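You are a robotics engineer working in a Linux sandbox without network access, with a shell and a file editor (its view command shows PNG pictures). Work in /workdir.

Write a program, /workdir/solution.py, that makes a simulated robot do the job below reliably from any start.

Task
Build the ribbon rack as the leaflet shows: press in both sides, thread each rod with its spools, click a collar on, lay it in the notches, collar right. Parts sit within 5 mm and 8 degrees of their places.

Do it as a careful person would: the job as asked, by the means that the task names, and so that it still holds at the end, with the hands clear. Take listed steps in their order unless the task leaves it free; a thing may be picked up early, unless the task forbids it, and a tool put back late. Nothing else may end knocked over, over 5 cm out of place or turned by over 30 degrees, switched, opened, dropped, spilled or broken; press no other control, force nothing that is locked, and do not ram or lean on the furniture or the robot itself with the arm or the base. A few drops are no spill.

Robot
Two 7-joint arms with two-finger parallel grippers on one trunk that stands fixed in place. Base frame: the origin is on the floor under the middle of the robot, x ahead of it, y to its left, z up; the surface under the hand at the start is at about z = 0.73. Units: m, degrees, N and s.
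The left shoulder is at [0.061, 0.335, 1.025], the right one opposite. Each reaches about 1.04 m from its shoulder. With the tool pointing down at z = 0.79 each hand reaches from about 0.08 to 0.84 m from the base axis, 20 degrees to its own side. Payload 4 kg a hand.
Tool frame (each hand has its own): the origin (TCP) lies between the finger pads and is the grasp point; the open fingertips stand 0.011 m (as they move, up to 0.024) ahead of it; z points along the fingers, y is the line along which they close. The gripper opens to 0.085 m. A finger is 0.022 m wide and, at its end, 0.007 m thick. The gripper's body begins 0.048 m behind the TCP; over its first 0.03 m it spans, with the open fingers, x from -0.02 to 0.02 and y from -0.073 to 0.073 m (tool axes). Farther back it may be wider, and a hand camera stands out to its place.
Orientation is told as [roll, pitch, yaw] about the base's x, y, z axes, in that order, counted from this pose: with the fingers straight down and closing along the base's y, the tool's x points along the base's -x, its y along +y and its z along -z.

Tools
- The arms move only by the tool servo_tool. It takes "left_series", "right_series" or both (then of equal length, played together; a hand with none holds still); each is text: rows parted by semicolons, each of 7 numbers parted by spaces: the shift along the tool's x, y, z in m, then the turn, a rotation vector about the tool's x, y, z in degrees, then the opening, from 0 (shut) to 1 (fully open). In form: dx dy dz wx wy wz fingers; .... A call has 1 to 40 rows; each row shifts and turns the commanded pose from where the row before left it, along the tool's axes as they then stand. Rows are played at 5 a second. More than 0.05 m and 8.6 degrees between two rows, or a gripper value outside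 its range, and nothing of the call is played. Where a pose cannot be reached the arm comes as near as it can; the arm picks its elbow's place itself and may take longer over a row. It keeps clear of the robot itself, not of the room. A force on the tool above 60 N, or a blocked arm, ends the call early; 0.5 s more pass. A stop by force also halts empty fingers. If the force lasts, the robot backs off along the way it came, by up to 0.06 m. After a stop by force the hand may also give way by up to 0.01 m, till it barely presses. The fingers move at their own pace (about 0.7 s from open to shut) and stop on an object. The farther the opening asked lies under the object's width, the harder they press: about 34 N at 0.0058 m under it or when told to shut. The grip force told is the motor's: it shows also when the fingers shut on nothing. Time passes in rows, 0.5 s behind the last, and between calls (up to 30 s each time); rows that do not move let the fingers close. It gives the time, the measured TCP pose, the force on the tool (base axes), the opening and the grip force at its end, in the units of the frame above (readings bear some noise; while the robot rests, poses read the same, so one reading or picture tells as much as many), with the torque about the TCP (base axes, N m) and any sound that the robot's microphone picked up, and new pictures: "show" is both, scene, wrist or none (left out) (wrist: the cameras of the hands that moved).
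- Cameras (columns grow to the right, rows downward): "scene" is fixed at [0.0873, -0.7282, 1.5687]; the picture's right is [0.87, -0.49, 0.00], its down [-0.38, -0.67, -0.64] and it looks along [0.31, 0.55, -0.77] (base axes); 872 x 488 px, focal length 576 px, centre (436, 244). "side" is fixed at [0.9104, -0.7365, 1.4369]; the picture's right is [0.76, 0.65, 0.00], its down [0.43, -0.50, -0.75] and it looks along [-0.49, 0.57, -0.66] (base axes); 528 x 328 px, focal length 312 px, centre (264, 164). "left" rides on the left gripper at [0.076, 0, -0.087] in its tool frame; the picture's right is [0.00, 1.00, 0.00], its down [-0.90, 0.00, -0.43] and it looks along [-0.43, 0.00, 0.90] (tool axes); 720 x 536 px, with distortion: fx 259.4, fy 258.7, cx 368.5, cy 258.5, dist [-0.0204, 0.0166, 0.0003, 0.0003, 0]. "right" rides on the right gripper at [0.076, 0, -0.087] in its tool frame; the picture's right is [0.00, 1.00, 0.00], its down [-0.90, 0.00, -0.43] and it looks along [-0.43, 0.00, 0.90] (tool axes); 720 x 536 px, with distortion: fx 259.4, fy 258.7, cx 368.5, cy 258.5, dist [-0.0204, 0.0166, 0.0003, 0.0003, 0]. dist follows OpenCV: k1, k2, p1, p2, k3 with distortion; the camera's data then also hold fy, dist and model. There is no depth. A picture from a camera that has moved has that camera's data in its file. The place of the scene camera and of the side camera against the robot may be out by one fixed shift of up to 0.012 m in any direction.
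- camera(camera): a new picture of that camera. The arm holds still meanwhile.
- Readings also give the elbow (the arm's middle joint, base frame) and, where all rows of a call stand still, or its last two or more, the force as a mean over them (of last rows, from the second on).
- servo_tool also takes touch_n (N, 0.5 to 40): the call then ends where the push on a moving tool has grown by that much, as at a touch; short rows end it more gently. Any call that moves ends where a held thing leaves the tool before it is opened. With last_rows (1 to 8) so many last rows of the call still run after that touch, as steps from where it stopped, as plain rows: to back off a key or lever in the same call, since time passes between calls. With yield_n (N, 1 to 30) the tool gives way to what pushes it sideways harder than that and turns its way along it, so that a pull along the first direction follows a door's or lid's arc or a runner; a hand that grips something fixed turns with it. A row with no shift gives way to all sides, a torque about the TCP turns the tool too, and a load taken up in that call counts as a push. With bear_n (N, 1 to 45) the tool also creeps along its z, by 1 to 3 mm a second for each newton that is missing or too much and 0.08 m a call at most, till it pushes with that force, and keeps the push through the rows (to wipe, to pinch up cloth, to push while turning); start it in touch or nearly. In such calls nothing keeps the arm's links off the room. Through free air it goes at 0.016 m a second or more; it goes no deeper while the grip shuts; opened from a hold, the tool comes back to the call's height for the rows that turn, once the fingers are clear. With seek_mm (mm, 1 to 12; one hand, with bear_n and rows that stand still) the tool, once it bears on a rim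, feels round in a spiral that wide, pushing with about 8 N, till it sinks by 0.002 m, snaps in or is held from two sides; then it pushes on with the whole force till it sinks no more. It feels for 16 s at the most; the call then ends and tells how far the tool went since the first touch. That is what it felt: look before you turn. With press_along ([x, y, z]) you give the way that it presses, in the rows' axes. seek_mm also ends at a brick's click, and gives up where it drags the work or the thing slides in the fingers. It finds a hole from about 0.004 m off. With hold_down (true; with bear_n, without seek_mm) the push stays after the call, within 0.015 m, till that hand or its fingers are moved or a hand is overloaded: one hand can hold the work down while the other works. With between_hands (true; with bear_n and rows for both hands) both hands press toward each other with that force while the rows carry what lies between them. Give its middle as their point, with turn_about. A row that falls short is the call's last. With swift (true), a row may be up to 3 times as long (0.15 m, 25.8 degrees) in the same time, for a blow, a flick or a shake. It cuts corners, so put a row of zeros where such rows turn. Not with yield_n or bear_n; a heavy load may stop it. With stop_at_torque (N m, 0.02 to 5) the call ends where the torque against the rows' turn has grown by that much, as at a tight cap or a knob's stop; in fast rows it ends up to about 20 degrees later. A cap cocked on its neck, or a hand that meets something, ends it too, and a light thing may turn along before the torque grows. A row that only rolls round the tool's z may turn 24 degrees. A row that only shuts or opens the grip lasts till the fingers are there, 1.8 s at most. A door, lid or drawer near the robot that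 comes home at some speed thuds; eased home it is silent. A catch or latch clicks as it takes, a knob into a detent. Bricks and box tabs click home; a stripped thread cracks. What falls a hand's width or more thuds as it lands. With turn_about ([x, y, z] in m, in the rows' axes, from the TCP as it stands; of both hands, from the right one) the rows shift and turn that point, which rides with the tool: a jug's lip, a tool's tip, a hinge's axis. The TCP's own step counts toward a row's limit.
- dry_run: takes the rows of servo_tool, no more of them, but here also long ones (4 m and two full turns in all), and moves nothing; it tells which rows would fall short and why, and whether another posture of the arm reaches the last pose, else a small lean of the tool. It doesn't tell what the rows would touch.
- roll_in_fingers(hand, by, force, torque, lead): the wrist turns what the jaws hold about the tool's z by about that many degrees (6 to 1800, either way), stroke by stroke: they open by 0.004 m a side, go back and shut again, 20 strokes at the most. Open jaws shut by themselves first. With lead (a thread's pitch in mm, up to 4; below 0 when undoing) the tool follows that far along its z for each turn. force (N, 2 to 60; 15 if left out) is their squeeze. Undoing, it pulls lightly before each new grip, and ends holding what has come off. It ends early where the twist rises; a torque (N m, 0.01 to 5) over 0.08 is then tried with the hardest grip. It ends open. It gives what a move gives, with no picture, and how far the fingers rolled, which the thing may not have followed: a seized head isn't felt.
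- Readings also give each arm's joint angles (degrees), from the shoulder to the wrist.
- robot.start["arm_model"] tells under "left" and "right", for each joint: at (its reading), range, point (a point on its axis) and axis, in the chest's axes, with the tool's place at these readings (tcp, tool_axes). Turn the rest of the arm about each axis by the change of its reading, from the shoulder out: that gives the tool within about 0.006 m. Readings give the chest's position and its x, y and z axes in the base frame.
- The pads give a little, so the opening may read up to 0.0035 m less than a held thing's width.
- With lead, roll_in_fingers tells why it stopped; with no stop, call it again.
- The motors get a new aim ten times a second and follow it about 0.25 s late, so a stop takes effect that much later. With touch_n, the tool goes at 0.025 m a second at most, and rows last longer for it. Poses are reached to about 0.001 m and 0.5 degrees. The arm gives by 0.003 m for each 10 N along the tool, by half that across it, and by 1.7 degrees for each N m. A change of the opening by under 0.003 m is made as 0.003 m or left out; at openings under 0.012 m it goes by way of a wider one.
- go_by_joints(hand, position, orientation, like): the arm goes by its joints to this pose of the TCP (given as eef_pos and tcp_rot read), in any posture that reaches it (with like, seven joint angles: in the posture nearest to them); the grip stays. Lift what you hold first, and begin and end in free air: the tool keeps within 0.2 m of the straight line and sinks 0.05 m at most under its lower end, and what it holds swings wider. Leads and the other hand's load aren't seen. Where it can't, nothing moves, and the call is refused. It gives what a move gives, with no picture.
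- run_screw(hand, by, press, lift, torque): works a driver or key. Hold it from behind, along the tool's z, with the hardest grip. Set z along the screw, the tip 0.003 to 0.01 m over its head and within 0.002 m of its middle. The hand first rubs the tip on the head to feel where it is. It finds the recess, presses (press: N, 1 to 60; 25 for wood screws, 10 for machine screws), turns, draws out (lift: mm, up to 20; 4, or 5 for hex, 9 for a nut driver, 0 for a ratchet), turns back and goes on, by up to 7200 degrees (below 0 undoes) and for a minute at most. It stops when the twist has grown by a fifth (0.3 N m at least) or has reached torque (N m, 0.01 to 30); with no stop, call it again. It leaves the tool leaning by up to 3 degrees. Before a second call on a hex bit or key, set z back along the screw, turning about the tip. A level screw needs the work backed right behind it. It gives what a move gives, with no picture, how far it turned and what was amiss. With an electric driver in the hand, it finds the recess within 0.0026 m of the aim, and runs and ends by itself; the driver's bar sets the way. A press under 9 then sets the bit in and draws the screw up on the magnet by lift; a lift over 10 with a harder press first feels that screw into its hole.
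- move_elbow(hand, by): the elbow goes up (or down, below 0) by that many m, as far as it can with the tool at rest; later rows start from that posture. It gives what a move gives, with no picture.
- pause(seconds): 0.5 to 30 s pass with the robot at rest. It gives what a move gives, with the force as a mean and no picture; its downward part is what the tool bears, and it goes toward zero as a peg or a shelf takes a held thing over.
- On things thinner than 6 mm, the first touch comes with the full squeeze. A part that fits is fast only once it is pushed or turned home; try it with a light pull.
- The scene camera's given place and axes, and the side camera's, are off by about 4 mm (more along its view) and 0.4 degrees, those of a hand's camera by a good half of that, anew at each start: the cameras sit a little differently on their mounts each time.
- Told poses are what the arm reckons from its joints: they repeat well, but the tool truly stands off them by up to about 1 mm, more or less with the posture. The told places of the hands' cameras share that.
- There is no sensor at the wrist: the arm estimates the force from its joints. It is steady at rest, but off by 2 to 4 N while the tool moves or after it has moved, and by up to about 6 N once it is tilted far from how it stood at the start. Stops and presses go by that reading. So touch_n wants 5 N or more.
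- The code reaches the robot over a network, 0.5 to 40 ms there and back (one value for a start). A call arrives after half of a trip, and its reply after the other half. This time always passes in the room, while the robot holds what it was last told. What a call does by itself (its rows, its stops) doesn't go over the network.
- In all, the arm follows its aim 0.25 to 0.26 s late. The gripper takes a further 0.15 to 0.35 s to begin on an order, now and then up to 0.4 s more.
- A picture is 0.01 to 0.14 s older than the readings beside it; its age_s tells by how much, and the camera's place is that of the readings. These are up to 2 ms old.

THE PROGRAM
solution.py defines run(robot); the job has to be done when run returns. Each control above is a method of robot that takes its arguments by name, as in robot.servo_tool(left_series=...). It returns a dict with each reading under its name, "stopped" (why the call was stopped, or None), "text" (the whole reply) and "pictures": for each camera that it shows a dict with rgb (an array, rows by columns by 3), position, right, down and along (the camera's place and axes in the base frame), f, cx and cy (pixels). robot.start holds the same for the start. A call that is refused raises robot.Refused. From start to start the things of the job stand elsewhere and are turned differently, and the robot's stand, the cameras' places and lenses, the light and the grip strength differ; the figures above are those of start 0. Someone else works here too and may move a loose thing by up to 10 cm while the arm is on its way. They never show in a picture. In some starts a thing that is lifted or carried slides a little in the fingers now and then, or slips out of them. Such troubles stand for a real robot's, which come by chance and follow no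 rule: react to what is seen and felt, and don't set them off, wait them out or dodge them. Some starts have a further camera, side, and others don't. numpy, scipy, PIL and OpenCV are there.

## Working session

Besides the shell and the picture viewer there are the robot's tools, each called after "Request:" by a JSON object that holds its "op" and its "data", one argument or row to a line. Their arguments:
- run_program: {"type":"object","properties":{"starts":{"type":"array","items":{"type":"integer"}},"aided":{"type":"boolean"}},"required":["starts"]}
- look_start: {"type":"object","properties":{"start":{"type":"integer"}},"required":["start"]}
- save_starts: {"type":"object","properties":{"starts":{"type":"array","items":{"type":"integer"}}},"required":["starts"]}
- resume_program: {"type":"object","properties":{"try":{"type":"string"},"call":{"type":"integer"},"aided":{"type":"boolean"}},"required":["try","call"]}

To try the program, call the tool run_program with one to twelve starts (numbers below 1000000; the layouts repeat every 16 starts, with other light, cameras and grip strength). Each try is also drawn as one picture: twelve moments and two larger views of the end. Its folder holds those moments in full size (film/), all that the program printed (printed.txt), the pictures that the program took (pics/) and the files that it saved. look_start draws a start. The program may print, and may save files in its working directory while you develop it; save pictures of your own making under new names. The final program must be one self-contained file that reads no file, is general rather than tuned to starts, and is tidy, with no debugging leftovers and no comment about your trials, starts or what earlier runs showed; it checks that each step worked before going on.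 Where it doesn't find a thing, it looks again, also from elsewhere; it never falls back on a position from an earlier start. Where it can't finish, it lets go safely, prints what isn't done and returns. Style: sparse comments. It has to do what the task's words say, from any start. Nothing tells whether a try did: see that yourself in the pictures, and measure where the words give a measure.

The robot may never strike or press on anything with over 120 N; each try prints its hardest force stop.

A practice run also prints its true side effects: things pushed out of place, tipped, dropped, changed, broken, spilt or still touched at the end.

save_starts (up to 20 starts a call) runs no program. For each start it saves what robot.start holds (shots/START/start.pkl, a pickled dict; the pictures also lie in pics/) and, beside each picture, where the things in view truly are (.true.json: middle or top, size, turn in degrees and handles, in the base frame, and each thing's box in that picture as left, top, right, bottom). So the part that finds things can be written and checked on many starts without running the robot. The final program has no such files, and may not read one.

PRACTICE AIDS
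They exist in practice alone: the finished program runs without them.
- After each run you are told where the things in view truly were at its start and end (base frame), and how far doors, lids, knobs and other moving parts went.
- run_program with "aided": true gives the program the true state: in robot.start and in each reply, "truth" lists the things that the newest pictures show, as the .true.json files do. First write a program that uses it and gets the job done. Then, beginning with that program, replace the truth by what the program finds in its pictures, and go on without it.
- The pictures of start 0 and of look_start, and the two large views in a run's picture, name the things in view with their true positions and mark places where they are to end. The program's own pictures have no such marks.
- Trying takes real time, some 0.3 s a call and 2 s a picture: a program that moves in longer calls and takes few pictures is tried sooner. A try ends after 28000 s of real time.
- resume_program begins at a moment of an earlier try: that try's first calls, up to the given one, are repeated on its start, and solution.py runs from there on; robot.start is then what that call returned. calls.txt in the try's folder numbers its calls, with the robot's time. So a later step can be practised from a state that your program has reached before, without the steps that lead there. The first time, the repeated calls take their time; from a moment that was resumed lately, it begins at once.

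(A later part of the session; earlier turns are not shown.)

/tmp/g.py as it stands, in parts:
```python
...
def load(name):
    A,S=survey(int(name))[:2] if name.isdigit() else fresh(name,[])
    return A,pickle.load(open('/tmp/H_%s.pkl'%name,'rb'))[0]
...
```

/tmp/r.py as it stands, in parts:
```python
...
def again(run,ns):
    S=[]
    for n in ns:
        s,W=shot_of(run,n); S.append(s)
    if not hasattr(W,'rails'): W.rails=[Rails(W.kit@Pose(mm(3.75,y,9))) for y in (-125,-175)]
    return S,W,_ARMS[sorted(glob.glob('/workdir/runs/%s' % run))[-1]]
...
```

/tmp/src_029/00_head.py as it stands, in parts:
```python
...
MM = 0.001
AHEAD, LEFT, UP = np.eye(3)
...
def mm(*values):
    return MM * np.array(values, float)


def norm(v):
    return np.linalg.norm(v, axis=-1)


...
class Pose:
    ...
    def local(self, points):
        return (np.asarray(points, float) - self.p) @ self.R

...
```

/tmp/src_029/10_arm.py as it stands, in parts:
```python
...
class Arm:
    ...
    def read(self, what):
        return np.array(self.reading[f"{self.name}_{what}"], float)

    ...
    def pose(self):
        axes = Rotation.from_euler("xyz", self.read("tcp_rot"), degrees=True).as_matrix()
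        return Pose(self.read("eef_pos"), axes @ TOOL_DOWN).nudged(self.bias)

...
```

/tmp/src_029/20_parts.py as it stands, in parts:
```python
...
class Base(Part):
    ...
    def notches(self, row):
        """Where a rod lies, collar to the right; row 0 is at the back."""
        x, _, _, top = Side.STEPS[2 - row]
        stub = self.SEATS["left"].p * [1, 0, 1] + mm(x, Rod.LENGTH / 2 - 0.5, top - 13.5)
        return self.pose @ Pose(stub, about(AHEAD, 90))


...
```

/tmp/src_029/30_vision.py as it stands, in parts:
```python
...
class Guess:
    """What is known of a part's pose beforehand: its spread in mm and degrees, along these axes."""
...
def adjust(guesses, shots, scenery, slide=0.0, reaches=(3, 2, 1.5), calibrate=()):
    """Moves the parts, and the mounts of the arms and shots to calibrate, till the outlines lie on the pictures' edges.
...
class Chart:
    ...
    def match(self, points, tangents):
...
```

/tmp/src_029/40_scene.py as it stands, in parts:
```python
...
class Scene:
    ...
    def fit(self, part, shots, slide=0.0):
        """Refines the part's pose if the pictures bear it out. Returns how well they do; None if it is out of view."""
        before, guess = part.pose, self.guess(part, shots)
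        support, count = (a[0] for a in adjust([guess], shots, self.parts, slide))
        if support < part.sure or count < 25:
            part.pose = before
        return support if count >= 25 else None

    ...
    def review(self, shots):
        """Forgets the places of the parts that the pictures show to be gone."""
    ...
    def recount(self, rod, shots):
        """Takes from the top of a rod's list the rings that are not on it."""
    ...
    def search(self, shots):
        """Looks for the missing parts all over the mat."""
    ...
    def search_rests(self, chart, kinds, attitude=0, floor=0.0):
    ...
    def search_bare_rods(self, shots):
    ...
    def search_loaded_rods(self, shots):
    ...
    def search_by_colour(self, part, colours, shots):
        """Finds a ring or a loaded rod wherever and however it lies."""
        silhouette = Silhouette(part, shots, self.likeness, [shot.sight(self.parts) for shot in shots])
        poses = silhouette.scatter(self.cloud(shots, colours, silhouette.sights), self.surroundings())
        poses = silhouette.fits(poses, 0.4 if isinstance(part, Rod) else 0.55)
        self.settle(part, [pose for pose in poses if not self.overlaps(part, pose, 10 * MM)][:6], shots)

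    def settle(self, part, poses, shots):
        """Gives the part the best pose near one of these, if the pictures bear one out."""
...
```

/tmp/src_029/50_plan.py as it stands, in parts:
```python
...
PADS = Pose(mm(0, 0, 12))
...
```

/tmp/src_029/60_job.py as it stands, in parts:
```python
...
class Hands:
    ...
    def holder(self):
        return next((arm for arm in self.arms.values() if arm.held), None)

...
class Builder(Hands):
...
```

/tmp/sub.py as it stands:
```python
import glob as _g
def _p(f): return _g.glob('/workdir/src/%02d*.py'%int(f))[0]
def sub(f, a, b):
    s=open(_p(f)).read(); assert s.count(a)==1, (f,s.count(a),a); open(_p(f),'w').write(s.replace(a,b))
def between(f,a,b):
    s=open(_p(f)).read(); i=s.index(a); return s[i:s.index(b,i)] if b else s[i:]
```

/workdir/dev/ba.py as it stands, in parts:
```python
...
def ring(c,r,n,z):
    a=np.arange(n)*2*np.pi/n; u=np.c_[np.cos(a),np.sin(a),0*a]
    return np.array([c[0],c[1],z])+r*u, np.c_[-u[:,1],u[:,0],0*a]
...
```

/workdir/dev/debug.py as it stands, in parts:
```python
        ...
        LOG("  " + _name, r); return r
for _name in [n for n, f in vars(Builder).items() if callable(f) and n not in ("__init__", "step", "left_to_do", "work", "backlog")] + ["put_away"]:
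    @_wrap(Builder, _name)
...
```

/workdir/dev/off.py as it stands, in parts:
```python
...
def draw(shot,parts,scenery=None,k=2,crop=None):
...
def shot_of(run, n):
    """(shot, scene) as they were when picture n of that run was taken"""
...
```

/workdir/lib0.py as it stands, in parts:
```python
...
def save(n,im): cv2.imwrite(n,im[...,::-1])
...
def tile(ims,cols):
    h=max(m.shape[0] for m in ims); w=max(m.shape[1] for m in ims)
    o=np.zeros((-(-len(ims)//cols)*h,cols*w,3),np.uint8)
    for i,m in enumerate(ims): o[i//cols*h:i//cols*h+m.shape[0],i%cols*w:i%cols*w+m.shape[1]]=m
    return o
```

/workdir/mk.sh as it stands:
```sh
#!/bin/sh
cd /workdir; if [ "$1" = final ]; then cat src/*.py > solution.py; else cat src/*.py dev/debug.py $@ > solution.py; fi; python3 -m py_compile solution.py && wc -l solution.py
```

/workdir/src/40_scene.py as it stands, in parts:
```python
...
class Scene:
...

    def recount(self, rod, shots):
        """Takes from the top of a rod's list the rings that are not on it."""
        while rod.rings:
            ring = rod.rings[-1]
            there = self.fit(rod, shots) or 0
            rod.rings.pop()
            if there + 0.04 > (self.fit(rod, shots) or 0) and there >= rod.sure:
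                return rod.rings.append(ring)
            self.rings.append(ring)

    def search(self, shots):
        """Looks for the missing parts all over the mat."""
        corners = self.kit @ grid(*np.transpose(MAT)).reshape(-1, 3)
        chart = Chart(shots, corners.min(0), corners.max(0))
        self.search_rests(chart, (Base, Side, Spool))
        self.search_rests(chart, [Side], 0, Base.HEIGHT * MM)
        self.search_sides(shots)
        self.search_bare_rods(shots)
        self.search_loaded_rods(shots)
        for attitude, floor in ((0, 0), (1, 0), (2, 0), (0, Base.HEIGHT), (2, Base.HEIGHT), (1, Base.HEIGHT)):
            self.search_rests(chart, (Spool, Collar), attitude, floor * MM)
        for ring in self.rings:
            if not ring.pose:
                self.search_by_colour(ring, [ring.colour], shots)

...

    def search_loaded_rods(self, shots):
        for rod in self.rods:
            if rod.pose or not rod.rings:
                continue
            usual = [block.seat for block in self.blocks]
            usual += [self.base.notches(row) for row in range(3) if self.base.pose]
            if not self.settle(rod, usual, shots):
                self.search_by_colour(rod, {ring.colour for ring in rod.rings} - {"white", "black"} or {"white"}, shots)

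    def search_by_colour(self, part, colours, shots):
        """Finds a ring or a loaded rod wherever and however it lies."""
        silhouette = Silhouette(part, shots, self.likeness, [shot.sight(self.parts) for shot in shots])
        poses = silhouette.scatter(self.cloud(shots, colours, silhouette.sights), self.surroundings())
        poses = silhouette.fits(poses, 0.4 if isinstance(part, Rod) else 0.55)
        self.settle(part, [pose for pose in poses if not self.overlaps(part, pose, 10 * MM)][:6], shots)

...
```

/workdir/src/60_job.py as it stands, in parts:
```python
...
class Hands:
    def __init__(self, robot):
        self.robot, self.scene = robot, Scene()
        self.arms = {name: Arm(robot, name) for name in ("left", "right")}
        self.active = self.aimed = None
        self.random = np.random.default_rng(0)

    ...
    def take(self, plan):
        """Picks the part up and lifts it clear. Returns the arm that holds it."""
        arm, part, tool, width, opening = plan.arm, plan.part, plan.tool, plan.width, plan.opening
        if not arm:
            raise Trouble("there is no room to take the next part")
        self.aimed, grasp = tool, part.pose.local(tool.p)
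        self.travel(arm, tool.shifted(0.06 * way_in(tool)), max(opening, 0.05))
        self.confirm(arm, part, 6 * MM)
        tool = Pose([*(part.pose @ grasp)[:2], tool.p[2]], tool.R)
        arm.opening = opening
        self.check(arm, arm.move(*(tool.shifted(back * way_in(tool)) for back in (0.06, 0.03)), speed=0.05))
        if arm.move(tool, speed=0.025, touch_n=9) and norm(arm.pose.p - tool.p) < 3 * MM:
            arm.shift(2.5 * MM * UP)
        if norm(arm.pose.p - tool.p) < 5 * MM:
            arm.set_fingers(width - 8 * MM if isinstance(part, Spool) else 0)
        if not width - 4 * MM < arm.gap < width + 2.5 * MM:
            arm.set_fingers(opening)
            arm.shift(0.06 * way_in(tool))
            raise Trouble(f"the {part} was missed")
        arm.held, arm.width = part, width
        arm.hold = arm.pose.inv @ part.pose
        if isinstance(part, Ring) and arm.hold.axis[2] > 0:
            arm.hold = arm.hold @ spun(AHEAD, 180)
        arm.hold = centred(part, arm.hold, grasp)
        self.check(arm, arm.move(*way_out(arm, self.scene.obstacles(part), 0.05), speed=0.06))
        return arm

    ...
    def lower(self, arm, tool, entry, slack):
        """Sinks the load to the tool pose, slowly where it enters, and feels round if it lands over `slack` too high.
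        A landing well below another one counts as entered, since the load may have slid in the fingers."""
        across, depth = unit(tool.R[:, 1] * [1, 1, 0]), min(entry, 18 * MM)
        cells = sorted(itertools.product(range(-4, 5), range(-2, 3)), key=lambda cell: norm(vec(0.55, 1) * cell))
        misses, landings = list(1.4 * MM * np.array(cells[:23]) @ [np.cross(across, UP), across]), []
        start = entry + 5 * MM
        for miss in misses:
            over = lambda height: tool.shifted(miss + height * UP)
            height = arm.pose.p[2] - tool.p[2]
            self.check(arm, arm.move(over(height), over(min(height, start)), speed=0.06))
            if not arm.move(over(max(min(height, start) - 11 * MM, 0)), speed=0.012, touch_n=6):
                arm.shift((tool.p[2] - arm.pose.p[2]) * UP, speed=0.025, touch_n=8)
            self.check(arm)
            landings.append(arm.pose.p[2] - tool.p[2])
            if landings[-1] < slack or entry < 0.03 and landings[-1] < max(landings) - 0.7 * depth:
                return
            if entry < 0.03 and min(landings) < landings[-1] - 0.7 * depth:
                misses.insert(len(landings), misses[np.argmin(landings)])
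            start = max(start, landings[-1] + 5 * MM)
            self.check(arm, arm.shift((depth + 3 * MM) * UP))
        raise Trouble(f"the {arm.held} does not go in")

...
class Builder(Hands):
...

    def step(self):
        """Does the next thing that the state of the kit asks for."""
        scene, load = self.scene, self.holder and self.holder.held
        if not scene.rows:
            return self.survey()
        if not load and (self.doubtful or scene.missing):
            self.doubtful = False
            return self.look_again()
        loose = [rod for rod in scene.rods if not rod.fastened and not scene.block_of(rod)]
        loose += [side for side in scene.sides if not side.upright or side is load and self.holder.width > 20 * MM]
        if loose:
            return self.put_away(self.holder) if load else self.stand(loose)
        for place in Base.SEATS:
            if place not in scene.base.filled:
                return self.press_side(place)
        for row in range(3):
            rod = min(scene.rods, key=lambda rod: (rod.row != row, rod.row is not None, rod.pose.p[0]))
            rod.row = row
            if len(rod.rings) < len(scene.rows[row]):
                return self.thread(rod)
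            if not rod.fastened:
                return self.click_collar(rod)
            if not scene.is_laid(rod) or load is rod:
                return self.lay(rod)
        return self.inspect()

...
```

```bash
cd /workdir; cat > /tmp/st.py <<'E'
import glob,re,sys,numpy as np
rows=[]
for f in sorted(glob.glob('runs/0[12]*_start*/log.txt')):
    if int(f[5:8])<15: continue
    L=open(f).read().splitlines(); ph=None; take=None; meas=None; pts=[]; fit=None
    for i,l in enumerate(L):
        t=l[7:]
        if re.match(r'[A-Z_]+',t) and not t.startswith('TROUBLE'): ph=t.split()[0]
        if t.startswith('  TAKE'): take=t
        if t.startswith('  fit block'): fit=t
        if t.startswith('  measure'): meas=t; pts=[]
        m=re.match(r'     (left|right) \[(.*?)\]',t)
        if m: pts.append(np.array(m.group(2).split(),float))
        if t.startswith('  lower') or 'does not go in' in t:
            if ph in('STAND',) and take and 'TAKE rod' in take and fit and len(pts)>2 and 'fit block' in L[[k for k in range(i) if L[k][7:].startswith('  measure')][-1]-1]:
                az=int(re.search(r'az(\d+)',meas).group(1)); d=pts[-1]-pts[0]; u=np.array([np.cos(np.radians(az)),np.sin(np.radians(az))])
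                nxt=next((x[7:] for x in L[i+1:i+4] if x[7:].startswith('  fit rod')),'')
                h=re.search(r'in part \[(.*?)\]',take).group(1).split()[-1]
                print(f[5:-8],' '.join(meas.split()[1:4]),'h',h,'n',(len(pts)+1)//4+0,'along %.1f across %.1f'%(d[:2]@u,np.cross(u,d[:2])),'|',fit[12:40],'|',nxt[10:16])
E
python3 /tmp/st.py 2>/dev/null
```

```text
021_start50 az255 tilt69 cam-0.9 h 69.1 n 1 along -1.1 across 0.6 | 86/44 moved [-0.  -1.6  0.4] | 83/111
021_start50 az231 tilt81 cam-1.0 h 118.6 n 1 along -0.1 across 0.1 | 0/0 moved [0. 0. 0.] tilt 0. | 90/59 
021_start53 az179 tilt81 cam-1.0 h 66.1 n 13 along -4.5 across 0.7 | 72/44 moved [-0.6  0.2  0.5] | 82/103
021_start53 az299 tilt54 cam-0.8 h 80.6 n 17 along 0.6 across -3.1 | 29/44 moved [0. 0. 0.] tilt  | 
021_start53 az59 tilt56 cam-0.8 h 80.6 n 5 along -3.3 across -0.3 | 79/44 moved [0.3 0.4 0.2] ti | 79/130
021_start56 az240 tilt54 cam-0.8 h 73.8 n 5 along -2.2 across -0.4 | 84/44 moved [-0.4 -2.   0.1] | 77/116
021_start75 az107 tilt55 cam-0.8 h 80.6 n 1 along 1.0 across 0.2 | 49/44 moved [-1.1 -0.3  0.1] | 72/117
021_start77 az192 tilt54 cam-0.8 h 80.6 n 1 along 0.0 across 0.2 | 65/44 moved [-2.  -0.3  0.1] | 77/113
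021_start78 az175 tilt81 cam-1.0 h 43.1 n 3 along -0.1 across 1.4 | 60/44 moved [-0.   1.3 -0.2] | 63/112
021_start78 az264 tilt70 cam-0.9 h 107.1 n 2 along -0.9 across 0.4 | 50/44 moved [ 0.7 -0.7  0.1] | 79/99 
022_start1 az71 tilt55 cam-0.8 h 68.6 n 1 along -0.7 across 0.7 | 70/44 moved [ 0.9  0.5 -0. ] | 85/113
022_start3 az59 tilt55 cam-0.8 h 80.6 n 1 along -0.0 across 0.2 | 69/44 moved [ 0.6 -0.3  0.7] | 82/117
022_start3 az105 tilt81 cam-1.0 h 119. n 1 along -0.1 across -0.8 | 89/10 moved [0. 0. 0.] tilt  | 90/65 
022_start7 az120 tilt55 cam-0.8 h 92.6 n 1 along -0.7 across 1.1 | 71/44 moved [0.4 0.4 0.6] ti | 83/116
024_start4 az299 tilt54 cam-0.8 h 80.6 n 1 along 0.4 across -0.5 | 6/44 moved [0. 0. 0.] tilt 0 | 62/112
025_start2 az251 tilt70 cam-0.9 h 69.1 n 2 along -1.4 across 0.3 | 68/44 moved [-0.  -0.6  0.2] | 79/125
025_start3 az65 tilt54 cam-0.8 h 80.6 n 1 along -0.0 across -0.1 | 73/44 moved [ 0.4 -0.2  0.9] | 83/116
025_start3 az80 tilt66 cam+0.9 h 51.8 n 1 along -0.9 across 0.0 | 46/10 moved [0. 0. 0.] tilt  | 78/87 
026_start9 az213 tilt69 cam-0.9 h 47.8 n 1 along 0.0 across -0.7 | 76/44 moved [-0.3 -0.4  0.2] | 76/110
026_start9 az93 tilt71 cam+0.9 h 58.5 n 2 along 1.1 across -0.4 | 67/13 moved [0. 0. 0.] tilt  | 76/95 
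026_start9 az60 tilt59 cam-0.9 h 76. n 1 along -0.8 across 0.8 | 72/44 moved [-0.2  0.6  0.4] | 57/240
026_start9 az270 tilt61 cam-0.9 h 76. n 1 along 1.6 across 0.4 | 68/44 moved [ 0.2 -0.2  0.7] | 59/240
027_start9 az293 tilt59 cam-0.9 h 76. n 1 along 1.5 across -0.3 | 0/0 moved [0. 0. 0.] tilt 0. | 60/228
027_start9 az258 tilt60 cam-0.9 h 76. n 1 along 1.6 across -0.5 | 58/44 moved [-0.9 -0.1  0.5] | 57/242
027_start9 az293 tilt59 cam+0.9 h 76. n 1 along -0.3 across 0.4 | 0/0 moved [0. 0. 0.] tilt 0. | 72/252
027_start9 az294 tilt59 cam+0.9 h 76. n 2 along -1.7 across 0.3 | 0/0 moved [0. 0. 0.] tilt 0. | 75/252
027_start9 az72 tilt60 cam+0.9 h 78. n 1 along 0.3 across 0.6 | 0/0 moved [0. 0. 0.] tilt 0. | 70/255
027_start9 az198 tilt79 cam-1.0 h 72.8 n 1 along 0.1 across 0.2 | 66/44 moved [-0.6  0.1  0.1] | 59/245
027_start9 az90 tilt70 cam+0.9 h 75.5 n 1 along 0.9 across -1.0 | 62/9 moved [0. 0. 0.] tilt 0 | 64/232
027_start9 az90 tilt70 cam+0.9 h 75.5 n 1 along 0.6 across 1.5 | 0/0 moved [0. 0. 0.] tilt 0. | 60/220
028_start4 az198 tilt70 cam-0.9 h 74.1 n 1 along -0.8 across 0.2 | 82/44 moved [-0.4 -2.   0.8] | 58/248
028_start4 az288 tilt61 cam-0.9 h 76. n 4 along 2.7 across 0.3 | 0/0 moved [0. 0. 0.] tilt 0. | 63/219
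029_start80 az84 tilt55 cam-0.8 h 68.6 n 1 along -0.2 across -0.7 | 64/44 moved [-1.3  1.6 -1.4] | 86/116
029_start80 az64 tilt55 cam-0.8 h 80.6 n 1 along -0.4 across 0.0 | 64/44 moved [-0.9  1.7 -0.7] | 77/115
029_start81 az71 tilt54 cam-0.8 h 68.6 n 2 along -1.2 across 0.4 | 62/44 moved [ 1.5  1.  -1.1] | 84/112
029_start81 az75 tilt55 cam-0.8 h 50.6 n 1 along 0.3 across -0.2 | 58/44 moved [ 0.3  0.7 -1.4] | 80/103
029_start83 az59 tilt54 cam-0.8 h 80.6 n 1 along 0.2 across 0.1 | 67/44 moved [-0.   0.9 -0.1] | 78/117
029_start83 az280 tilt81 cam-1.0 h 118.9 n 1 along 0.4 across -0.1 | 0/0 moved [0. 0. 0.] tilt 0. | 86/61 
029_start86 az238 tilt82 cam+1.0 h 44.6 n 4 along 0.5 across 1.7 | 90/16 moved [0. 0. 0.] tilt  | 81/81 
029_start86 az102 tilt54 cam-0.8 h 73.8 n 16 along 5.7 across 1.0 | 66/44 moved [ 1.3  1.3 -0.5] | 12/113
029_start86 az127 tilt40 cam-0.6 h 75.5 n 1 along 0.4 across -0.7 | 66/44 moved [ 0.4  1.1 -0.1] | 78/112
029_start87 az291 tilt78 cam-1.0 h 118.6 n 13 along 6.0 across -0.7 | 0/0 moved [0. 0. 0.] tilt 0. | 22/62 
029_start87 az273 tilt54 cam+0.8 h 26.6 n 1 along -0.3 across 0.8 | 61/10 moved [0. 0. 0.] tilt  | 81/109
029_start90 az95 tilt69 cam-0.9 h 69.1 n 1 along 0.9 across 0.2 | 55/44 moved [0.2 0.2 0.3] ti | 82/123
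029_start92 az96 tilt54 cam-0.8 h 72.6 n 1 along 0.3 across -0.7 | 53/44 moved [-0.3  0.3 -0.1] | 82/116
029_start95 az64 tilt69 cam+0.9 h 47.1 n 2 along 0.9 across 0.3 | 58/14 moved [0. 0. 0.] tilt  | 76/93 
029_start95 az283 tilt81 cam-1.0 h 117.1 n 1 along 1.7 across -0.3 | 0/0 moved [0. 0. 0.] tilt 0. | 91/56 
```

```bash
cd /workdir; cat dev/resume.py; python3 - <<'E'
import json,glob
f=sorted(glob.glob('shots/*/pics/*scene*.true.json')+glob.glob('shots/*/*scene*.true.json'))[0]
T=json.load(open(f))
for t in (T if isinstance(T,list) else T.get('things',T)):
    if 'rod' in t['name'] or 'block' in t['name']: print(t)
E
for r in 021_start53 021_start56; do sed -n '/STAND/,/PRESS_SIDE/p' runs/$r/log.txt | cut -c1-100 | grep -E "measure|stopped|lower|TROUBLE" | cut -c1-75| head -42; done
```

```text
"""usage: resume.py RUN N  -> builds solution.py that goes on from picture N of that run"""
import sys, pickle, base64, subprocess, os
run, n = sys.argv[1], int(sys.argv[2]); d = '/workdir/runs/' + run
shots = [pickle.load(open(d + '/s%03d.pkl' % i, 'rb')) for i in range(n + 1)]
last = {s['hand']: s['state'] for s in shots}
st = pickle.load(open(d + '/start.pkl', 'rb'))
blob = base64.b64encode(pickle.dumps((last, shots[-1]['hand'], st))).decode()
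cams = [l for l in open(d + '/calls.txt') if 'camera' in l]
open('/workdir/dev/_res.py', 'w').write('''
import base64
def _rebuild(x, memo):
    if isinstance(x, list): return [_rebuild(v, memo) for v in x]
    if isinstance(x, dict) and "__class__" in x:
        if id(x) not in memo:
            memo[id(x)] = o = object.__new__(globals()[x["__class__"]])
            o.__dict__.update({k: _rebuild(v, memo) for k, v in x.items() if k != "__class__"})
        return memo[id(x)]
    if isinstance(x, dict): return {k: _rebuild(v, memo) for k, v in x.items()}
    return x
_init0 = Builder.__init__
def _init(self, robot):
    last, hand, st = pickle.loads(base64.b64decode("%s"))
    now = robot.start; robot.start = st; _init0(self, robot); robot.start = now
    r = robot.pause(seconds=0.5)
    for h, a in self.arms.items():
        W, held, hold, a.mount, width = _rebuild(pickle.loads(last[h]), {}); a.reading = r; a.opening = min(a.gap, FULL_GAP)
        if h == hand:
            self.scene, self.active = W, a
            if not hasattr(W, 'rails'): W.rails = [Rails(W.kit @ Pose(mm(3.75, y, 9))) for y in (-125, -175)]
            if held: a.held, a.hold, a.width, a.opening = held, hold, width, (width - 8 * MM if isinstance(held, Spool) else 0)
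Builder.__init__ = _init
''' % blob)
subprocess.run(['/workdir/mk.sh', 'dev/_res.py'] + sys.argv[3:]); print('call', cams[n - len(shots) + (len(shots))].split()[0])
{'name': 'spool rod', 'centre': [0.455, -0.018, 0.811], 'size': [0.034, 0.034, 0.145], 'yaw': 141.0, 'tilt': 0, 'foot_top_z': [0.739, 0.884], 'box': [412, 147, 429, 205]}
{'name': 'spool rod', 'centre': [0.515, -0.015, 0.816], 'size': [0.034, 0.034, 0.145], 'yaw': -90.0, 'tilt': 4, 'foot_top_z': [0.743, 0.89], 'box': [439, 134, 456, 190]}
{'name': 'spool rod', 'centre': [0.559, -0.014, 0.802], 'size': [0.034, 0.034, 0.145], 'yaw': 135.0, 'tilt': 33, 'foot_top_z': [0.728, 0.875], 'box': [448, 143, 485, 181]}
 107.9   measure az351 tilt0 cam+0.0 hold [-0.5 -0.   0.4] [ 0.  -0.9  0. ]
 113.0   lower None
 134.1   measure az179 tilt81 cam-1.0 hold [ 0.  0. -0.] [ 0.  -0.4 -0. ] g
 136.5   measure az179 tilt81 cam-1.0 hold [-0.  -0.   0.1] [-0.  0.  0.] g
 141.0      left [-126.9  136.6   88.1] F [-1.6 -4.  -1.1] gap 10.6 stopped
 145.1      left [-128.7  136.    87.8] F [-2.7 -3.1 -1.8] gap 10.6 stopped
 149.1      left [-125.5  136.1   88. ] F [-1.1 -4.1 -1.6] gap 10.6 stopped
 153.1      left [-127.7  134.9   87.8] F [-0.1 -2.1 -0.1] gap 10.6 stopped
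 157.0      left [-127.1  137.3   88.1] F [-2.1 -2.2 -0.7] gap 10.6 stopped
 160.9      left [-129.9  136.    88.3] F [-0.9 -3.7 -1.8] gap 10.6 stopped
 164.9      left [-124.8  135.9   87.7] F [-2.1 -1.9  0.5] gap 10.6 stopped
 168.8      left [-128.4  135.2   88. ] F [-0.8 -1.2  0.3] gap 10.6 stopped
 172.7      left [-128.7  138.1   88. ] F [-0.7 -2.5  1.3] gap 10.6 stopped
 176.6      left [-126.2  135.1   87.8] F [-1.1 -2.5  0.6] gap 10.6 stopped
 180.7      left [-125.6  137.8   88. ] F [-1.5 -3.7  0.6] gap 10.6 stopped
 184.6      left [-130.3  135.1   88.1] F [-1.4 -3.8 -0.6] gap 10.6 stopped
 188.6      left [-130.3  137.9   87.9] F [-2.2 -3.6 -1.2] gap 10.6 stopped
 192.8      left [-123.3  135.2   87.6] F [-1.8 -3.3 -0.6] gap 10.6 stopped
 196.7      left [-123.9  137.1   87.7] F [-1.2 -3.2  0.7] gap 10.6 stopped
 200.9      left [-131.4  136.2   87.9] F [-0.6 -2.  -0.2] gap 10.6 stopped
 207.1   lower None
 332.9   measure az299 tilt54 cam-0.8 hold [-1.   0.1  0.6] [ 0.  -0.1 -0. 
 337.8      right [-108.7  130.7  102.6] F [ 1.6  0.2 -0.9] gap 10.6 stoppe
 341.9      right [-107.7  128.4  102.5] F [ 1.5 -0.2  0.1] gap 10.6 stoppe
 345.8      right [-109.8  131.5  102.4] F [1.3 0.  0.8] gap 10.6 stopped i
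 349.9      right [-107.   130.8  102.4] F [ 1.4 -0.4  1.5] gap 10.6 stoppe
 353.9      right [-109.   129.   102.6] F [ 1.4 -0.3  0.9] gap 10.6 stoppe
 358.0      right [-106.3  127.6  102.5] F [1.1 0.8 0.9] gap 10.6 stopped i
 362.2      right [-109.5  133.1  102.5] F [ 0.9 -0.2  0.6] gap 10.6 stoppe
 366.3      right [-107.1  129.6  102.4] F [ 1.7  1.  -0.2] gap 10.6 stoppe
 370.3      right [-109.   128.5  102.5] F [ 2.6 -0.1 -0.8] gap 10.6 stoppe
 374.3      right [-107.9  132.6  102.4] F [ 2.7 -1.6  0.6] gap 10.6 stoppe
 378.4      right [-110.2  130.7  102.5] F [3.  0.1 1.7] gap 10.6 stopped i
 382.5      right [-105.7  128.3  102.3] F [1.8 0.3 1.2] gap 10.6 stopped i
 386.5      right [-108.3  127.   102.4] F [2.8 0.3 1. ] gap 10.6 stopped i
 390.8      right [-108.4  133.5  102.4] F [ 2.1 -0.3  0.2] gap 10.6 stoppe
 394.8      right [-111.1  131.9  102.3] F [0.3 0.5 0.1] gap 10.6 stopped i
 399.2      right [-106.5  126.6  102.2] F [ 1.3 -0.1 -0.2] gap 10.6 stoppe
 403.5      right [-110.6  134.2  102.2] F [ 1.3  0.  -0.3] gap 10.6 stoppe
 407.8      right [-105.3  127.   102.3] F [1.5 1.  0.2] gap 10.6 stopped i
 411.7      right [-108.1  125.8  102.1] F [ 2.  -0.7  0.6] gap 10.6 stoppe
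 415.9      right [-109.5  134.5  102.3] F [ 2.1 -0.3  1.1] gap 10.6 stoppe
  91.7   measure az83 tilt4 cam-0.1 hold [-0.4  0.   0. ] [0.1 0.  0.4] gap
  97.2   lower None
 119.7   measure az240 tilt54 cam-0.8 hold [ 0.   0.1 -0.2] [-0.  -0.2  0.1
 124.2      left [-113.2  121.    95.7] F [ 2.1 -1.9  3.1] gap 11.2 stopped
 128.2      left [-114.3  120.    95.4] F [ 3.1 -0.6  1.5] gap 11.2 stopped
 132.0      left [-113.2  121.4   95.6] F [0.8 0.3 2.5] gap 11.2 stopped in
 135.9      left [-112.5  119.6   95.2] F [ 2.1 -0.2  2.4] gap 11.2 stopped
 139.8      left [-115.3  121.7   95.5] F [ 1.8 -0.8  0.1] gap 11.2 stopped
 143.6      left [-115.5  118.6   95.4] F [ 0.9 -0.5  1.9] gap 11.2 stopped
 149.9   lower None
```

```bash
cd /workdir; export OMP_NUM_THREADS=1 OPENBLAS_NUM_THREADS=1; grep -B2 -E "measure az(179 tilt81|299 tilt54|59 tilt56)" runs/021_start53/log.txt | grep shot | cut -c1-40; grep -B2 -E "measure az240 tilt54" runs/021_start56/log.txt | grep shot | cut -c1-40; cat > /tmp/a.py <<'E'
exec(open('/workdir/dev/off.py').read())
ims=[]
for run,n in (('029_start86',17),('029_start87',12)):
    s,W=shot_of(run,n); arm=s.arm; part=arm.held
    part.pose=s.tool@arm.hold
    g=Guess(part,(4,0.5,4),(0.3,4,0.3),s.tool.R,(s.tool@PADS).p)
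    print(adjust([g],[s],W.parts,3*MM,(5,3,2,1.5)))
    b=min(W.blocks,key=lambda b:norm(b.pose.p-part.pose.p)); W.fit(b,[s],3*MM)
    ims.append(draw(s,W.parts,k=5,crop=(part.pose@mm(0,0,10),370)))
save('/workdir/v/x.png',tile(ims,2))
E
python3 /tmp/a.py
```

```text
 134.1   shot 14 left bias [-1.1 -0.1 -0
 136.5   shot 15 left bias [-0.9 -0.   0
 332.9   shot 28 right bias [ 0.3  0.1 -
 614.3   shot 40 left bias [-1.3  0.2 -0
 119.7   shot 14 left bias [ 1.5  0.3 -0
(array([0.79]), array([75.]))
(array([0.74]), array([114.]))
```

View /workdir/v/x.png

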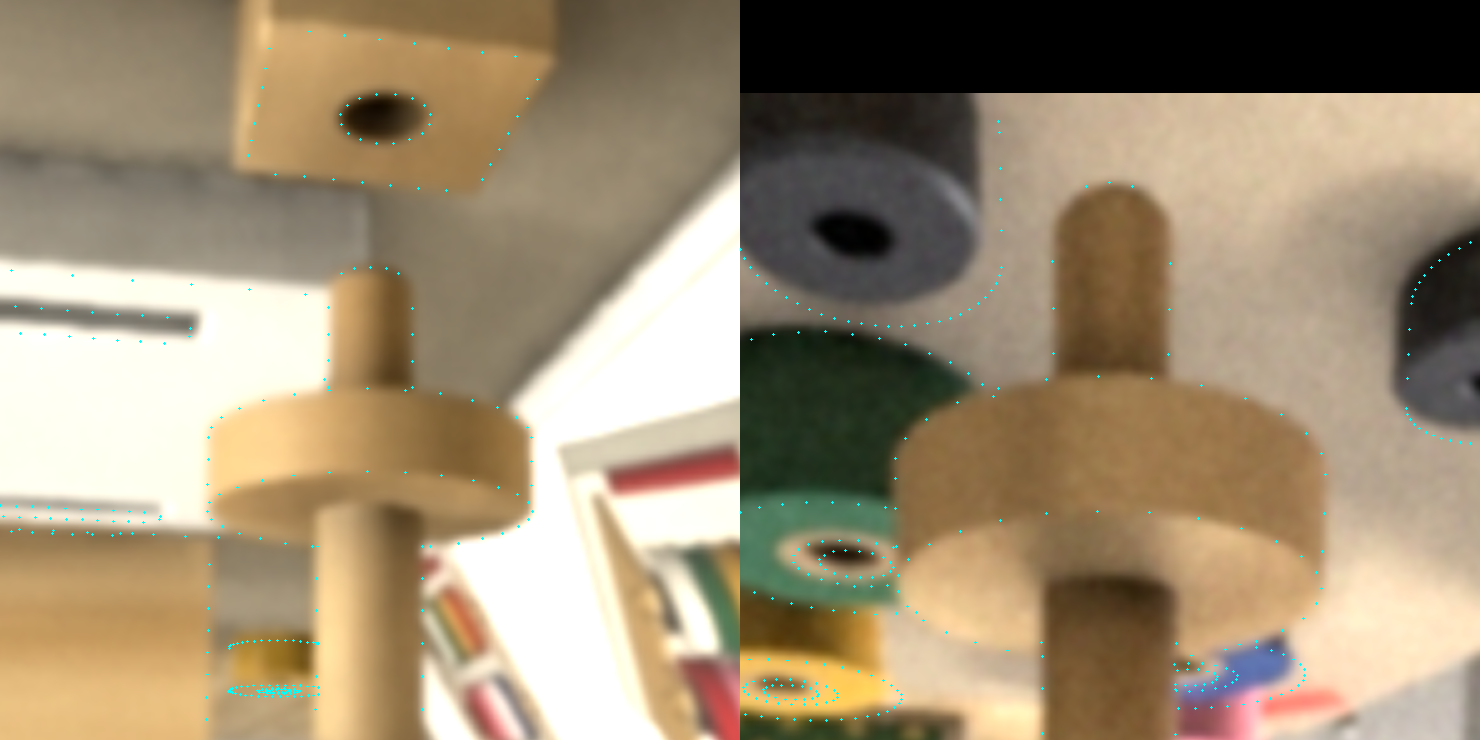

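```bash
cd /workdir; cat > /tmp/e.py <<'E'
exec(open('/tmp/sub.py').read())
sub(40, between(40,'    def search_loaded_rods(self, shots):','    def search_by_colour'), '''    def search_loaded_rod(self, rod, shots):
        """Without its collar clicked on, it may have shed some of its rings."""
        rings, usual = list(rod.rings), [block.seat for block in self.blocks]
        usual += [self.base.notches(row) for row in range(3) if self.base.pose]
        while rod.rings and not self.settle(rod, usual, shots):
            self.search_by_colour(rod, {ring.colour for ring in rod.rings} - {"white", "black"} or {"white"}, shots)
            if rod.pose or rod.fastened:
                break
            rod.rings.pop()
        self.search_bare_rods(shots)
        if rod.pose:
            self.rings += rings[len(rod.rings):]
        else:
            rod.rings = rings

''')
sub(40,'''        self.search_loaded_rods(shots)
''','''        for rod in self.rods:
            if rod.rings and not rod.pose:
                self.search_loaded_rod(rod, shots)
''')
sub(40,'''        self.search_rests(chart, (Base, Side, Spool))
''','''        self.search_rests(chart, (Base, Side, Spool))
''')
sub(60,'self.active = self.aimed = None','self.active = self.aimed = self.handled = None')
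sub(60,'''        arm.held, arm.width = part, width
''','''        arm.held, arm.width, self.handled = part, width, part
''')
sub(60,'''        misses, landings = list(1.4 * MM * np.array(cells[:23]) @ [np.cross(across, UP), across]), []
''','''        cells = cells[:11 if isinstance(arm.held, Rod) else 23]
        misses, landings = list(1.4 * MM * np.array(cells) @ [np.cross(across, UP), across]), []
''')
sub(60,'''    def step(self):
        """Does the next thing that the state of the kit asks for."""
        scene, load = self.scene, self.holder and self.holder.held
''','''    def listen(self):
        """A pop tells that the collar of the rod last in hand has come loose."""
        for arm in self.arms.values():
            if "pop" in arm.heard and isinstance(self.handled, Rod):
                self.handled.fastened = False
            arm.heard = ""

    def step(self):
        """Does the next thing that the state of the kit asks for."""
        scene, load = self.scene, self.holder and self.holder.held
        self.listen()
''')
E
python3 /tmp/e.py; sed -i 's/"left_to_do", "work", "backlog")/"left_to_do", "work", "backlog", "listen")/' dev/debug.py; grep -n "search_loaded" -r src dev/*.py /tmp/*.py | head; cat /tmp/r.py; grep -n -E "shot|TROUBLE|search|review" runs/029_start80/log.txt | sed -n 84,112p | cut -c1-150
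```

```text
src/40_scene.py:205:                self.search_loaded_rod(rod, shots)
src/40_scene.py:296:    def search_loaded_rod(self, rod, shots):
/tmp/e.py:2:sub(40, between(40,'    def search_loaded_rods(self, shots):','    def search_by_colour'), '''    def search_loaded_rod(self, rod, shots):
/tmp/e.py:18:sub(40,'''        self.search_loaded_rods(shots)
/tmp/e.py:21:                self.search_loaded_rod(rod, shots)
exec(open('/tmp/g.py').read().split("if __name__")[0])
def again(run,ns):
    S=[]
    for n in ns:
        s,W=shot_of(run,n); S.append(s)
    if not hasattr(W,'rails'): W.rails=[Rails(W.kit@Pose(mm(3.75,y,9))) for y in (-125,-175)]
    return S,W,_ARMS[sorted(glob.glob('/workdir/runs/%s' % run))[-1]]
if __name__=='__main__':
    run,n0=sys.argv[1],int(sys.argv[2])
    S,W,A=again(run,range(n0,n0+8)); miss=W.missing; print(*miss)
    t0=time.time(); W.review(S); miss=W.missing; W.search(S); print('%.1fs'%(time.time()-t0))
    for p in miss: print(p, p.pose and (W.kit.local(p.centre)*1e3, p.pose.axis, p.pose.R[:,0], W.fit(p,S)))
    save('/workdir/v/x.png',tile([draw(s,[p for p in miss if p.pose],W.parts,k=1) for s in S[1::2]],2))
301: 798.6   shot 76 right bias [ 0.6 -0.4 -0.6] j [  6.  43.  22. 128. 103.  68. 151.]
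308: 809.6   shot 77 right bias [ 0.5 -0.2 -0.9] j [  5.  41.  22. 132. 100.  70. 150.]
310: 809.6 TROUBLE lay the rod is not where it should be
312: 819.7   shot 78 right bias [ 0.3 -0.8 -0.6] j [-20.  40.  -6.  61.  -4.  91. -88.]
313: 822.7   shot 79 right bias [ 0.5 -0.4 -0.9] j [ -51.   10.  -26.  112.   16.   50. -158.]
314: 826.2   shot 80 right bias [ 0.6 -0.3 -0.4] j [   3.   19.  -46.  106.  -26.   48. -135.]
315: 836.1   shot 81 right bias [ 0.9  0.  -0.1] j [ 22.  42.  18.  60.  35.  89. 122.]
316: 847.3   shot 82 left bias [-1.1 -0.5 -0.3] j [-18.  23. -42.  98.  40.  60. 134.]
317: 857.6   shot 83 left bias [-1.5 -0.7 -0.3] j [ -35.   27.   27.   86.  -15.   67. -126.]
318: 859.7   shot 84 left bias [-1.5 -0.5 -0.3] j [ -19.   36.   17.   72.  -39.   81. -115.]
319: 864.9   shot 85 left bias [-1.2 -0.1 -0.3] j [-22.  46.  -5.  44.  -6.  95.   3.]
320: 864.9   review 0/0 0/0 98/44 81/44 70/44 85/44 79/44 91/44 71/1645 68/1397 12/1430 72/675 90/428 88/533 79/354 84/409 84/282 lost rod
321: 864.9   search rod None
322: 887.0   shot 86 right bias [ 0.9 -0.2 -0.3] j [   0.   21.  -30.  106.  -23.   42. -123.]
323: 889.1   shot 87 right bias [ 0.8 -0.3 -0.4] j [  25.   45.  -14.   62.  -22.   86. -123.]
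324: 891.4   shot 88 right bias [ 0.5 -0.3 -0.8] j [   1.   40.  -17.   72.   -3.   74. -119.]
325: 894.0   shot 89 right bias [ 0.6 -0.4 -0.5] j [  3.  46.  -8.  58.   7.  90. -81.]
326: 896.3   shot 90 right bias [ 0.3 -0.1 -0.9] j [ -26.   28.  -20.  108.   30.   45. -121.]
327: 896.3   search rod None
328: 896.3 TROUBLE look_again not found: rod
330: 906.4   shot 91 right bias [ 0.6 -0.3 -0.5] j [-18.  38.  -0.  63.   1.  89. -92.]
331: 913.6   shot 92 right bias [ 1.1 -0.2 -0.4] j [ 45.  18.  59. 107.  11.  58. 134.]
332: 926.3   shot 93 right bias [ 0.5  0.3 -0.5] j [  57.   13.  -26.  138.  -77.   55. -148.]
333: 938.0   shot 94 right bias [ 0.7 -0.  -0.3] j [ 34.  38.  34.  69.  41.  85. 103.]
334: 948.6   shot 95 left bias [-1.1 -0.5 -0.3] j [-13.  23. -38.  97.  33.  54. 130.]
335: 958.5   shot 96 left bias [-1.3 -0.6 -0.3] j [ -35.   26.   29.   88.  -18.   67. -121.]
336: 960.6   shot 97 left bias [-1.2 -0.6 -0.2] j [ -19.   42.   19.   62.  -40.   88. -117.]
337: 965.8   shot 98 left bias [-1.5 -0.2 -0.3] j [-19.  46.  -6.  46.  -9.  94.   6.]
338: 965.8   review 0/0 96/44 96/44 83/44 68/44 78/44 72/44 91/44 71/1804 67/1377 73/693 91/480 88/506 84/409 82/340 85/271 lost
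```

```bash
cd /workdir; export OMP_NUM_THREADS=1 OPENBLAS_NUM_THREADS=1; cat > /tmp/a.py <<'E'
exec(open('/tmp/r.py').read().split("if __name__=='__main__':\n    run,n0")[0])
for n0 in (78,91):
    S,W,A=again('029_start80',range(n0,n0+8))
    for r in W.rods:
        if r.row==1: r.fastened=False; R=r
    t0=time.time(); W.review(S); miss=W.missing; print(len(R.rings),*miss); old=list(R.rings); W.search(S); print('%.1fs'%(time.time()-t0), len(R.rings))
    for p in [R]+old: print(p, p in W.rings, p.pose and (W.kit.local(p.centre)*1e3, p.pose.axis, W.fit(p,S)))
    if n0==78: save('/workdir/v/x.png',tile([draw(s,[p for p in [R]+old if p.pose],W.parts,k=1) for s in S[1::2]],2))
E
python3 /tmp/a.py
```

```text
0 rod collar red spool pink spool white spool blue spool
46.7s 0
rod False None
5 rod
40.2s 3
rod False (array([ -5.27, 137.15,  75.78]), array([-0.01, -0.  ,  1.  ]), np.float64(0.4651718225839281))
blue spool False None
white spool False None
pink spool False None
red spool True (array([-21.48,  92.29,  64.36]), array([ 0.23, -0.79, -0.57]), np.float64(0.8127215741311943))
collar True (array([-167.64, -119.98,    6.44]), array([-0., -0.,  1.]), np.float64(0.86913543857468))
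```

View /workdir/v/x.png

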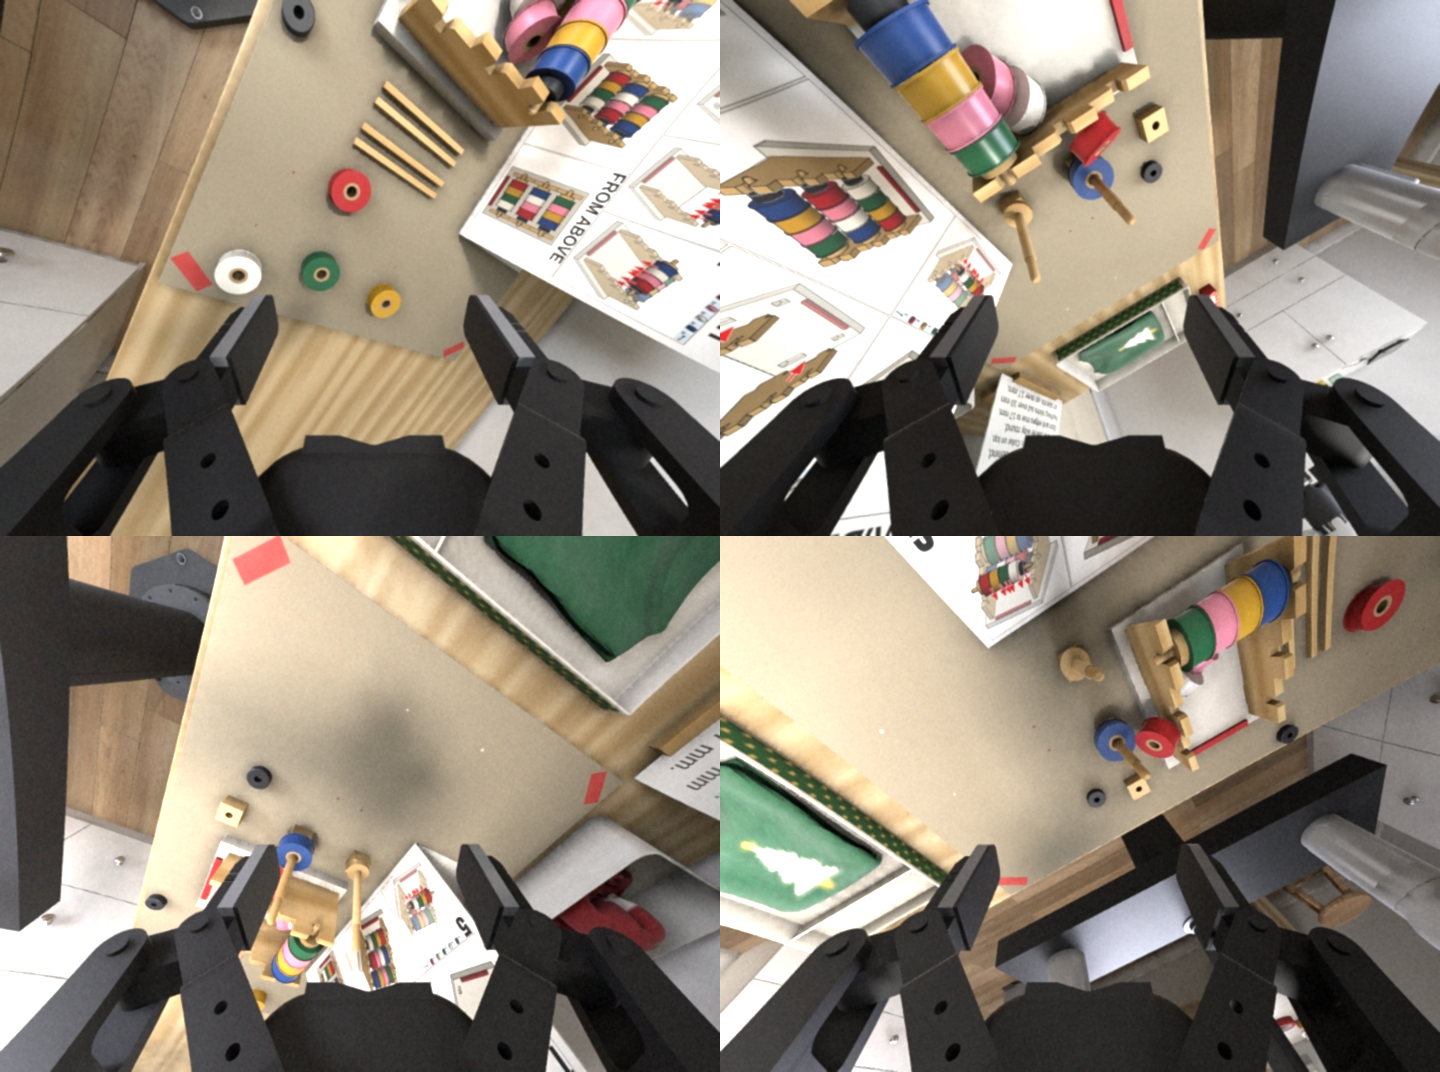

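```bash
cd /workdir; export OMP_NUM_THREADS=1 OPENBLAS_NUM_THREADS=1; cat > /tmp/e.py <<'E'
exec(open('/tmp/sub.py').read())
sub(40, between(40,'    def recount(self, rod, shots):','    def search(self'), '''    def recount(self, rod, shots):
        """Takes from the top of a rod's list the rings that are not on it."""
        rings, fits = rod.rings, [(0, len(rod.rings), rod.pose)]
        for count in range(len(rings), -1, -1):
            rod.rings, rod.pose = rings[:count], max(fits)[2]
            support = self.fit(rod, shots) or 0
            if support >= rod.sure:
                fits.append((support + 0.04 * count, count, rod.pose))
        _, count, rod.pose = max(fits)
        rod.rings = rings[:count]
        self.rings += rings[count:]

''')
sub(40,'''        if rod.pose:
            self.rings += rings[len(rod.rings):]
        else:
            rod.rings = rings
''','''        rod.rings = rings
        if rod.pose and not rod.fastened:
            self.recount(rod, shots)
''')
E
python3 /tmp/e.py; python3 /tmp/a.py; grep -n "^.*review" runs/029_start*/log.txt | wc -l
```

```text
5 rod
51.4s 1
rod False (array([ -5.44, 137.09,  75.54]), array([-0.01, -0.  ,  1.  ]), np.float64(0.791989893205066))
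blue spool False None
white spool True None
pink spool True None
red spool True (array([-21.47,  92.28,  64.11]), array([-0.23,  0.79,  0.57]), np.float64(0.8228965354608749))
collar True (array([-167.73, -120.05,    5.98]), array([-0., -0.,  1.]), np.float64(0.8728552723141964))
5 rod
47.0s 1
rod False (array([ -5.4 , 137.09,  75.77]), array([-0.01, -0.  ,  1.  ]), np.float64(0.7952513796992424))
blue spool False None
white spool True None
pink spool True None
red spool True (array([-21.46,  92.27,  64.36]), array([-0.23,  0.79,  0.57]), np.float64(0.8282847216769246))
collar True (array([-167.64, -119.98,    6.44]), array([-0., -0.,  1.]), np.float64(0.86913543857468))
27
```

```bash
cd /workdir; cat > /tmp/x1.py <<'E'
_i1 = Builder.__init__
def _i2(self, robot):
    _i1(self, robot); self.arms["left"].heard = "heard: pop"; self.handled = next(r for r in self.scene.rods if r.row == 1); self.doubtful = True
Builder.__init__ = _i2
E
python3 dev/resume.py 029_start80 66 /tmp/x1.py; cat mk.sh
```

```text
2333 solution.py
call 391
#!/bin/sh
cd /workdir; if [ "$1" = final ]; then cat src/*.py > solution.py; else cat src/*.py dev/debug.py $@ > solution.py; fi; python3 -m py_compile solution.py && wc -l solution.py
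```

Request:
{"op": "resume_program", "data": {
  "try": "029_start80",
  "call": 391
}}

```text
start 80: the program ran to its end; ended at 1139 s after 232 calls; force stops 0; side effects: none; picture: runs/030_start80/film.png
truly, at the start (base frame, m): spool rod middle [0.455, -0.018, 0.811], turned 141.0 degrees; red ribbon spool middle [0.481, -0.388, 0.75], turned -80.0 degrees; gold ribbon spool middle [0.514, 0.205, 0.75], turned -90.0 degrees; green ribbon spool middle [0.499, -0.501, 0.75], turned -68.0 degrees; white ribbon spool middle [0.67, 0.106, 0.75], turned -86.0 degrees; spool rod middle [0.515, -0.015, 0.816], turned -90.0 degrees; blue ribbon spool middle [0.419, 0.12, 0.75], turned -90.0 degrees; white ribbon spool middle [0.407, -0.539, 0.75], turned 93.0 degrees; pink ribbon spool middle [0.399, 0.287, 0.75], turned 99.0 degrees; red ribbon spool middle [0.691, 0.238, 0.75], turned 144.0 degrees; spool rod middle [0.559, -0.014, 0.802], turned 135.0 degrees; green ribbon spool middle [0.514, 0.12, 0.75], turned -90.0 degrees; pink ribbon spool middle [0.348, -0.382, 0.75], turned 157.0 degrees; gold ribbon spool middle [0.616, -0.51, 0.75], turned -109.0 degrees; blue ribbon spool middle [0.641, -0.407, 0.75], turned 169.0 degrees; stepped rack side middle [0.529, -0.275, 0.787], turned -90.0 degrees
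truly, at the end (base frame, m): spool rod middle [0.591, -0.149, 0.829], turned 0.0 degrees; red ribbon spool middle [0.467, -0.114, 0.796], turned 0.0 degrees; gold ribbon spool middle [0.591, -0.158, 0.828], turned 0.0 degrees; green ribbon spool middle [0.467, -0.16, 0.796], turned 0.0 degrees; white ribbon spool middle [0.53, -0.136, 0.812], turned -180.0 degrees; spool rod middle [0.53, -0.15, 0.813], turned 0.0 degrees; blue ribbon spool middle [0.591, -0.181, 0.828], turned 0.0 degrees; white ribbon spool middle [0.468, -0.182, 0.796], turned -180.0 degrees; pink ribbon spool middle [0.591, -0.136, 0.828], turned 0.0 degrees; red ribbon spool middle [0.53, -0.181, 0.812], turned -180.0 degrees; spool rod middle [0.467, -0.15, 0.797], turned -180.0 degrees; green ribbon spool middle [0.591, -0.113, 0.828], turned 0.0 degrees; pink ribbon spool middle [0.529, -0.159, 0.812], turned -180.0 degrees; gold ribbon spool middle [0.467, -0.137, 0.796], turned 1.0 degrees; blue ribbon spool middle [0.529, -0.114, 0.812], turned -180.0 degrees; stepped rack side middle [0.529, -0.211, 0.795], turned -90.0 degrees
OK ['873:the gold spool slipped out of the fingers']
```

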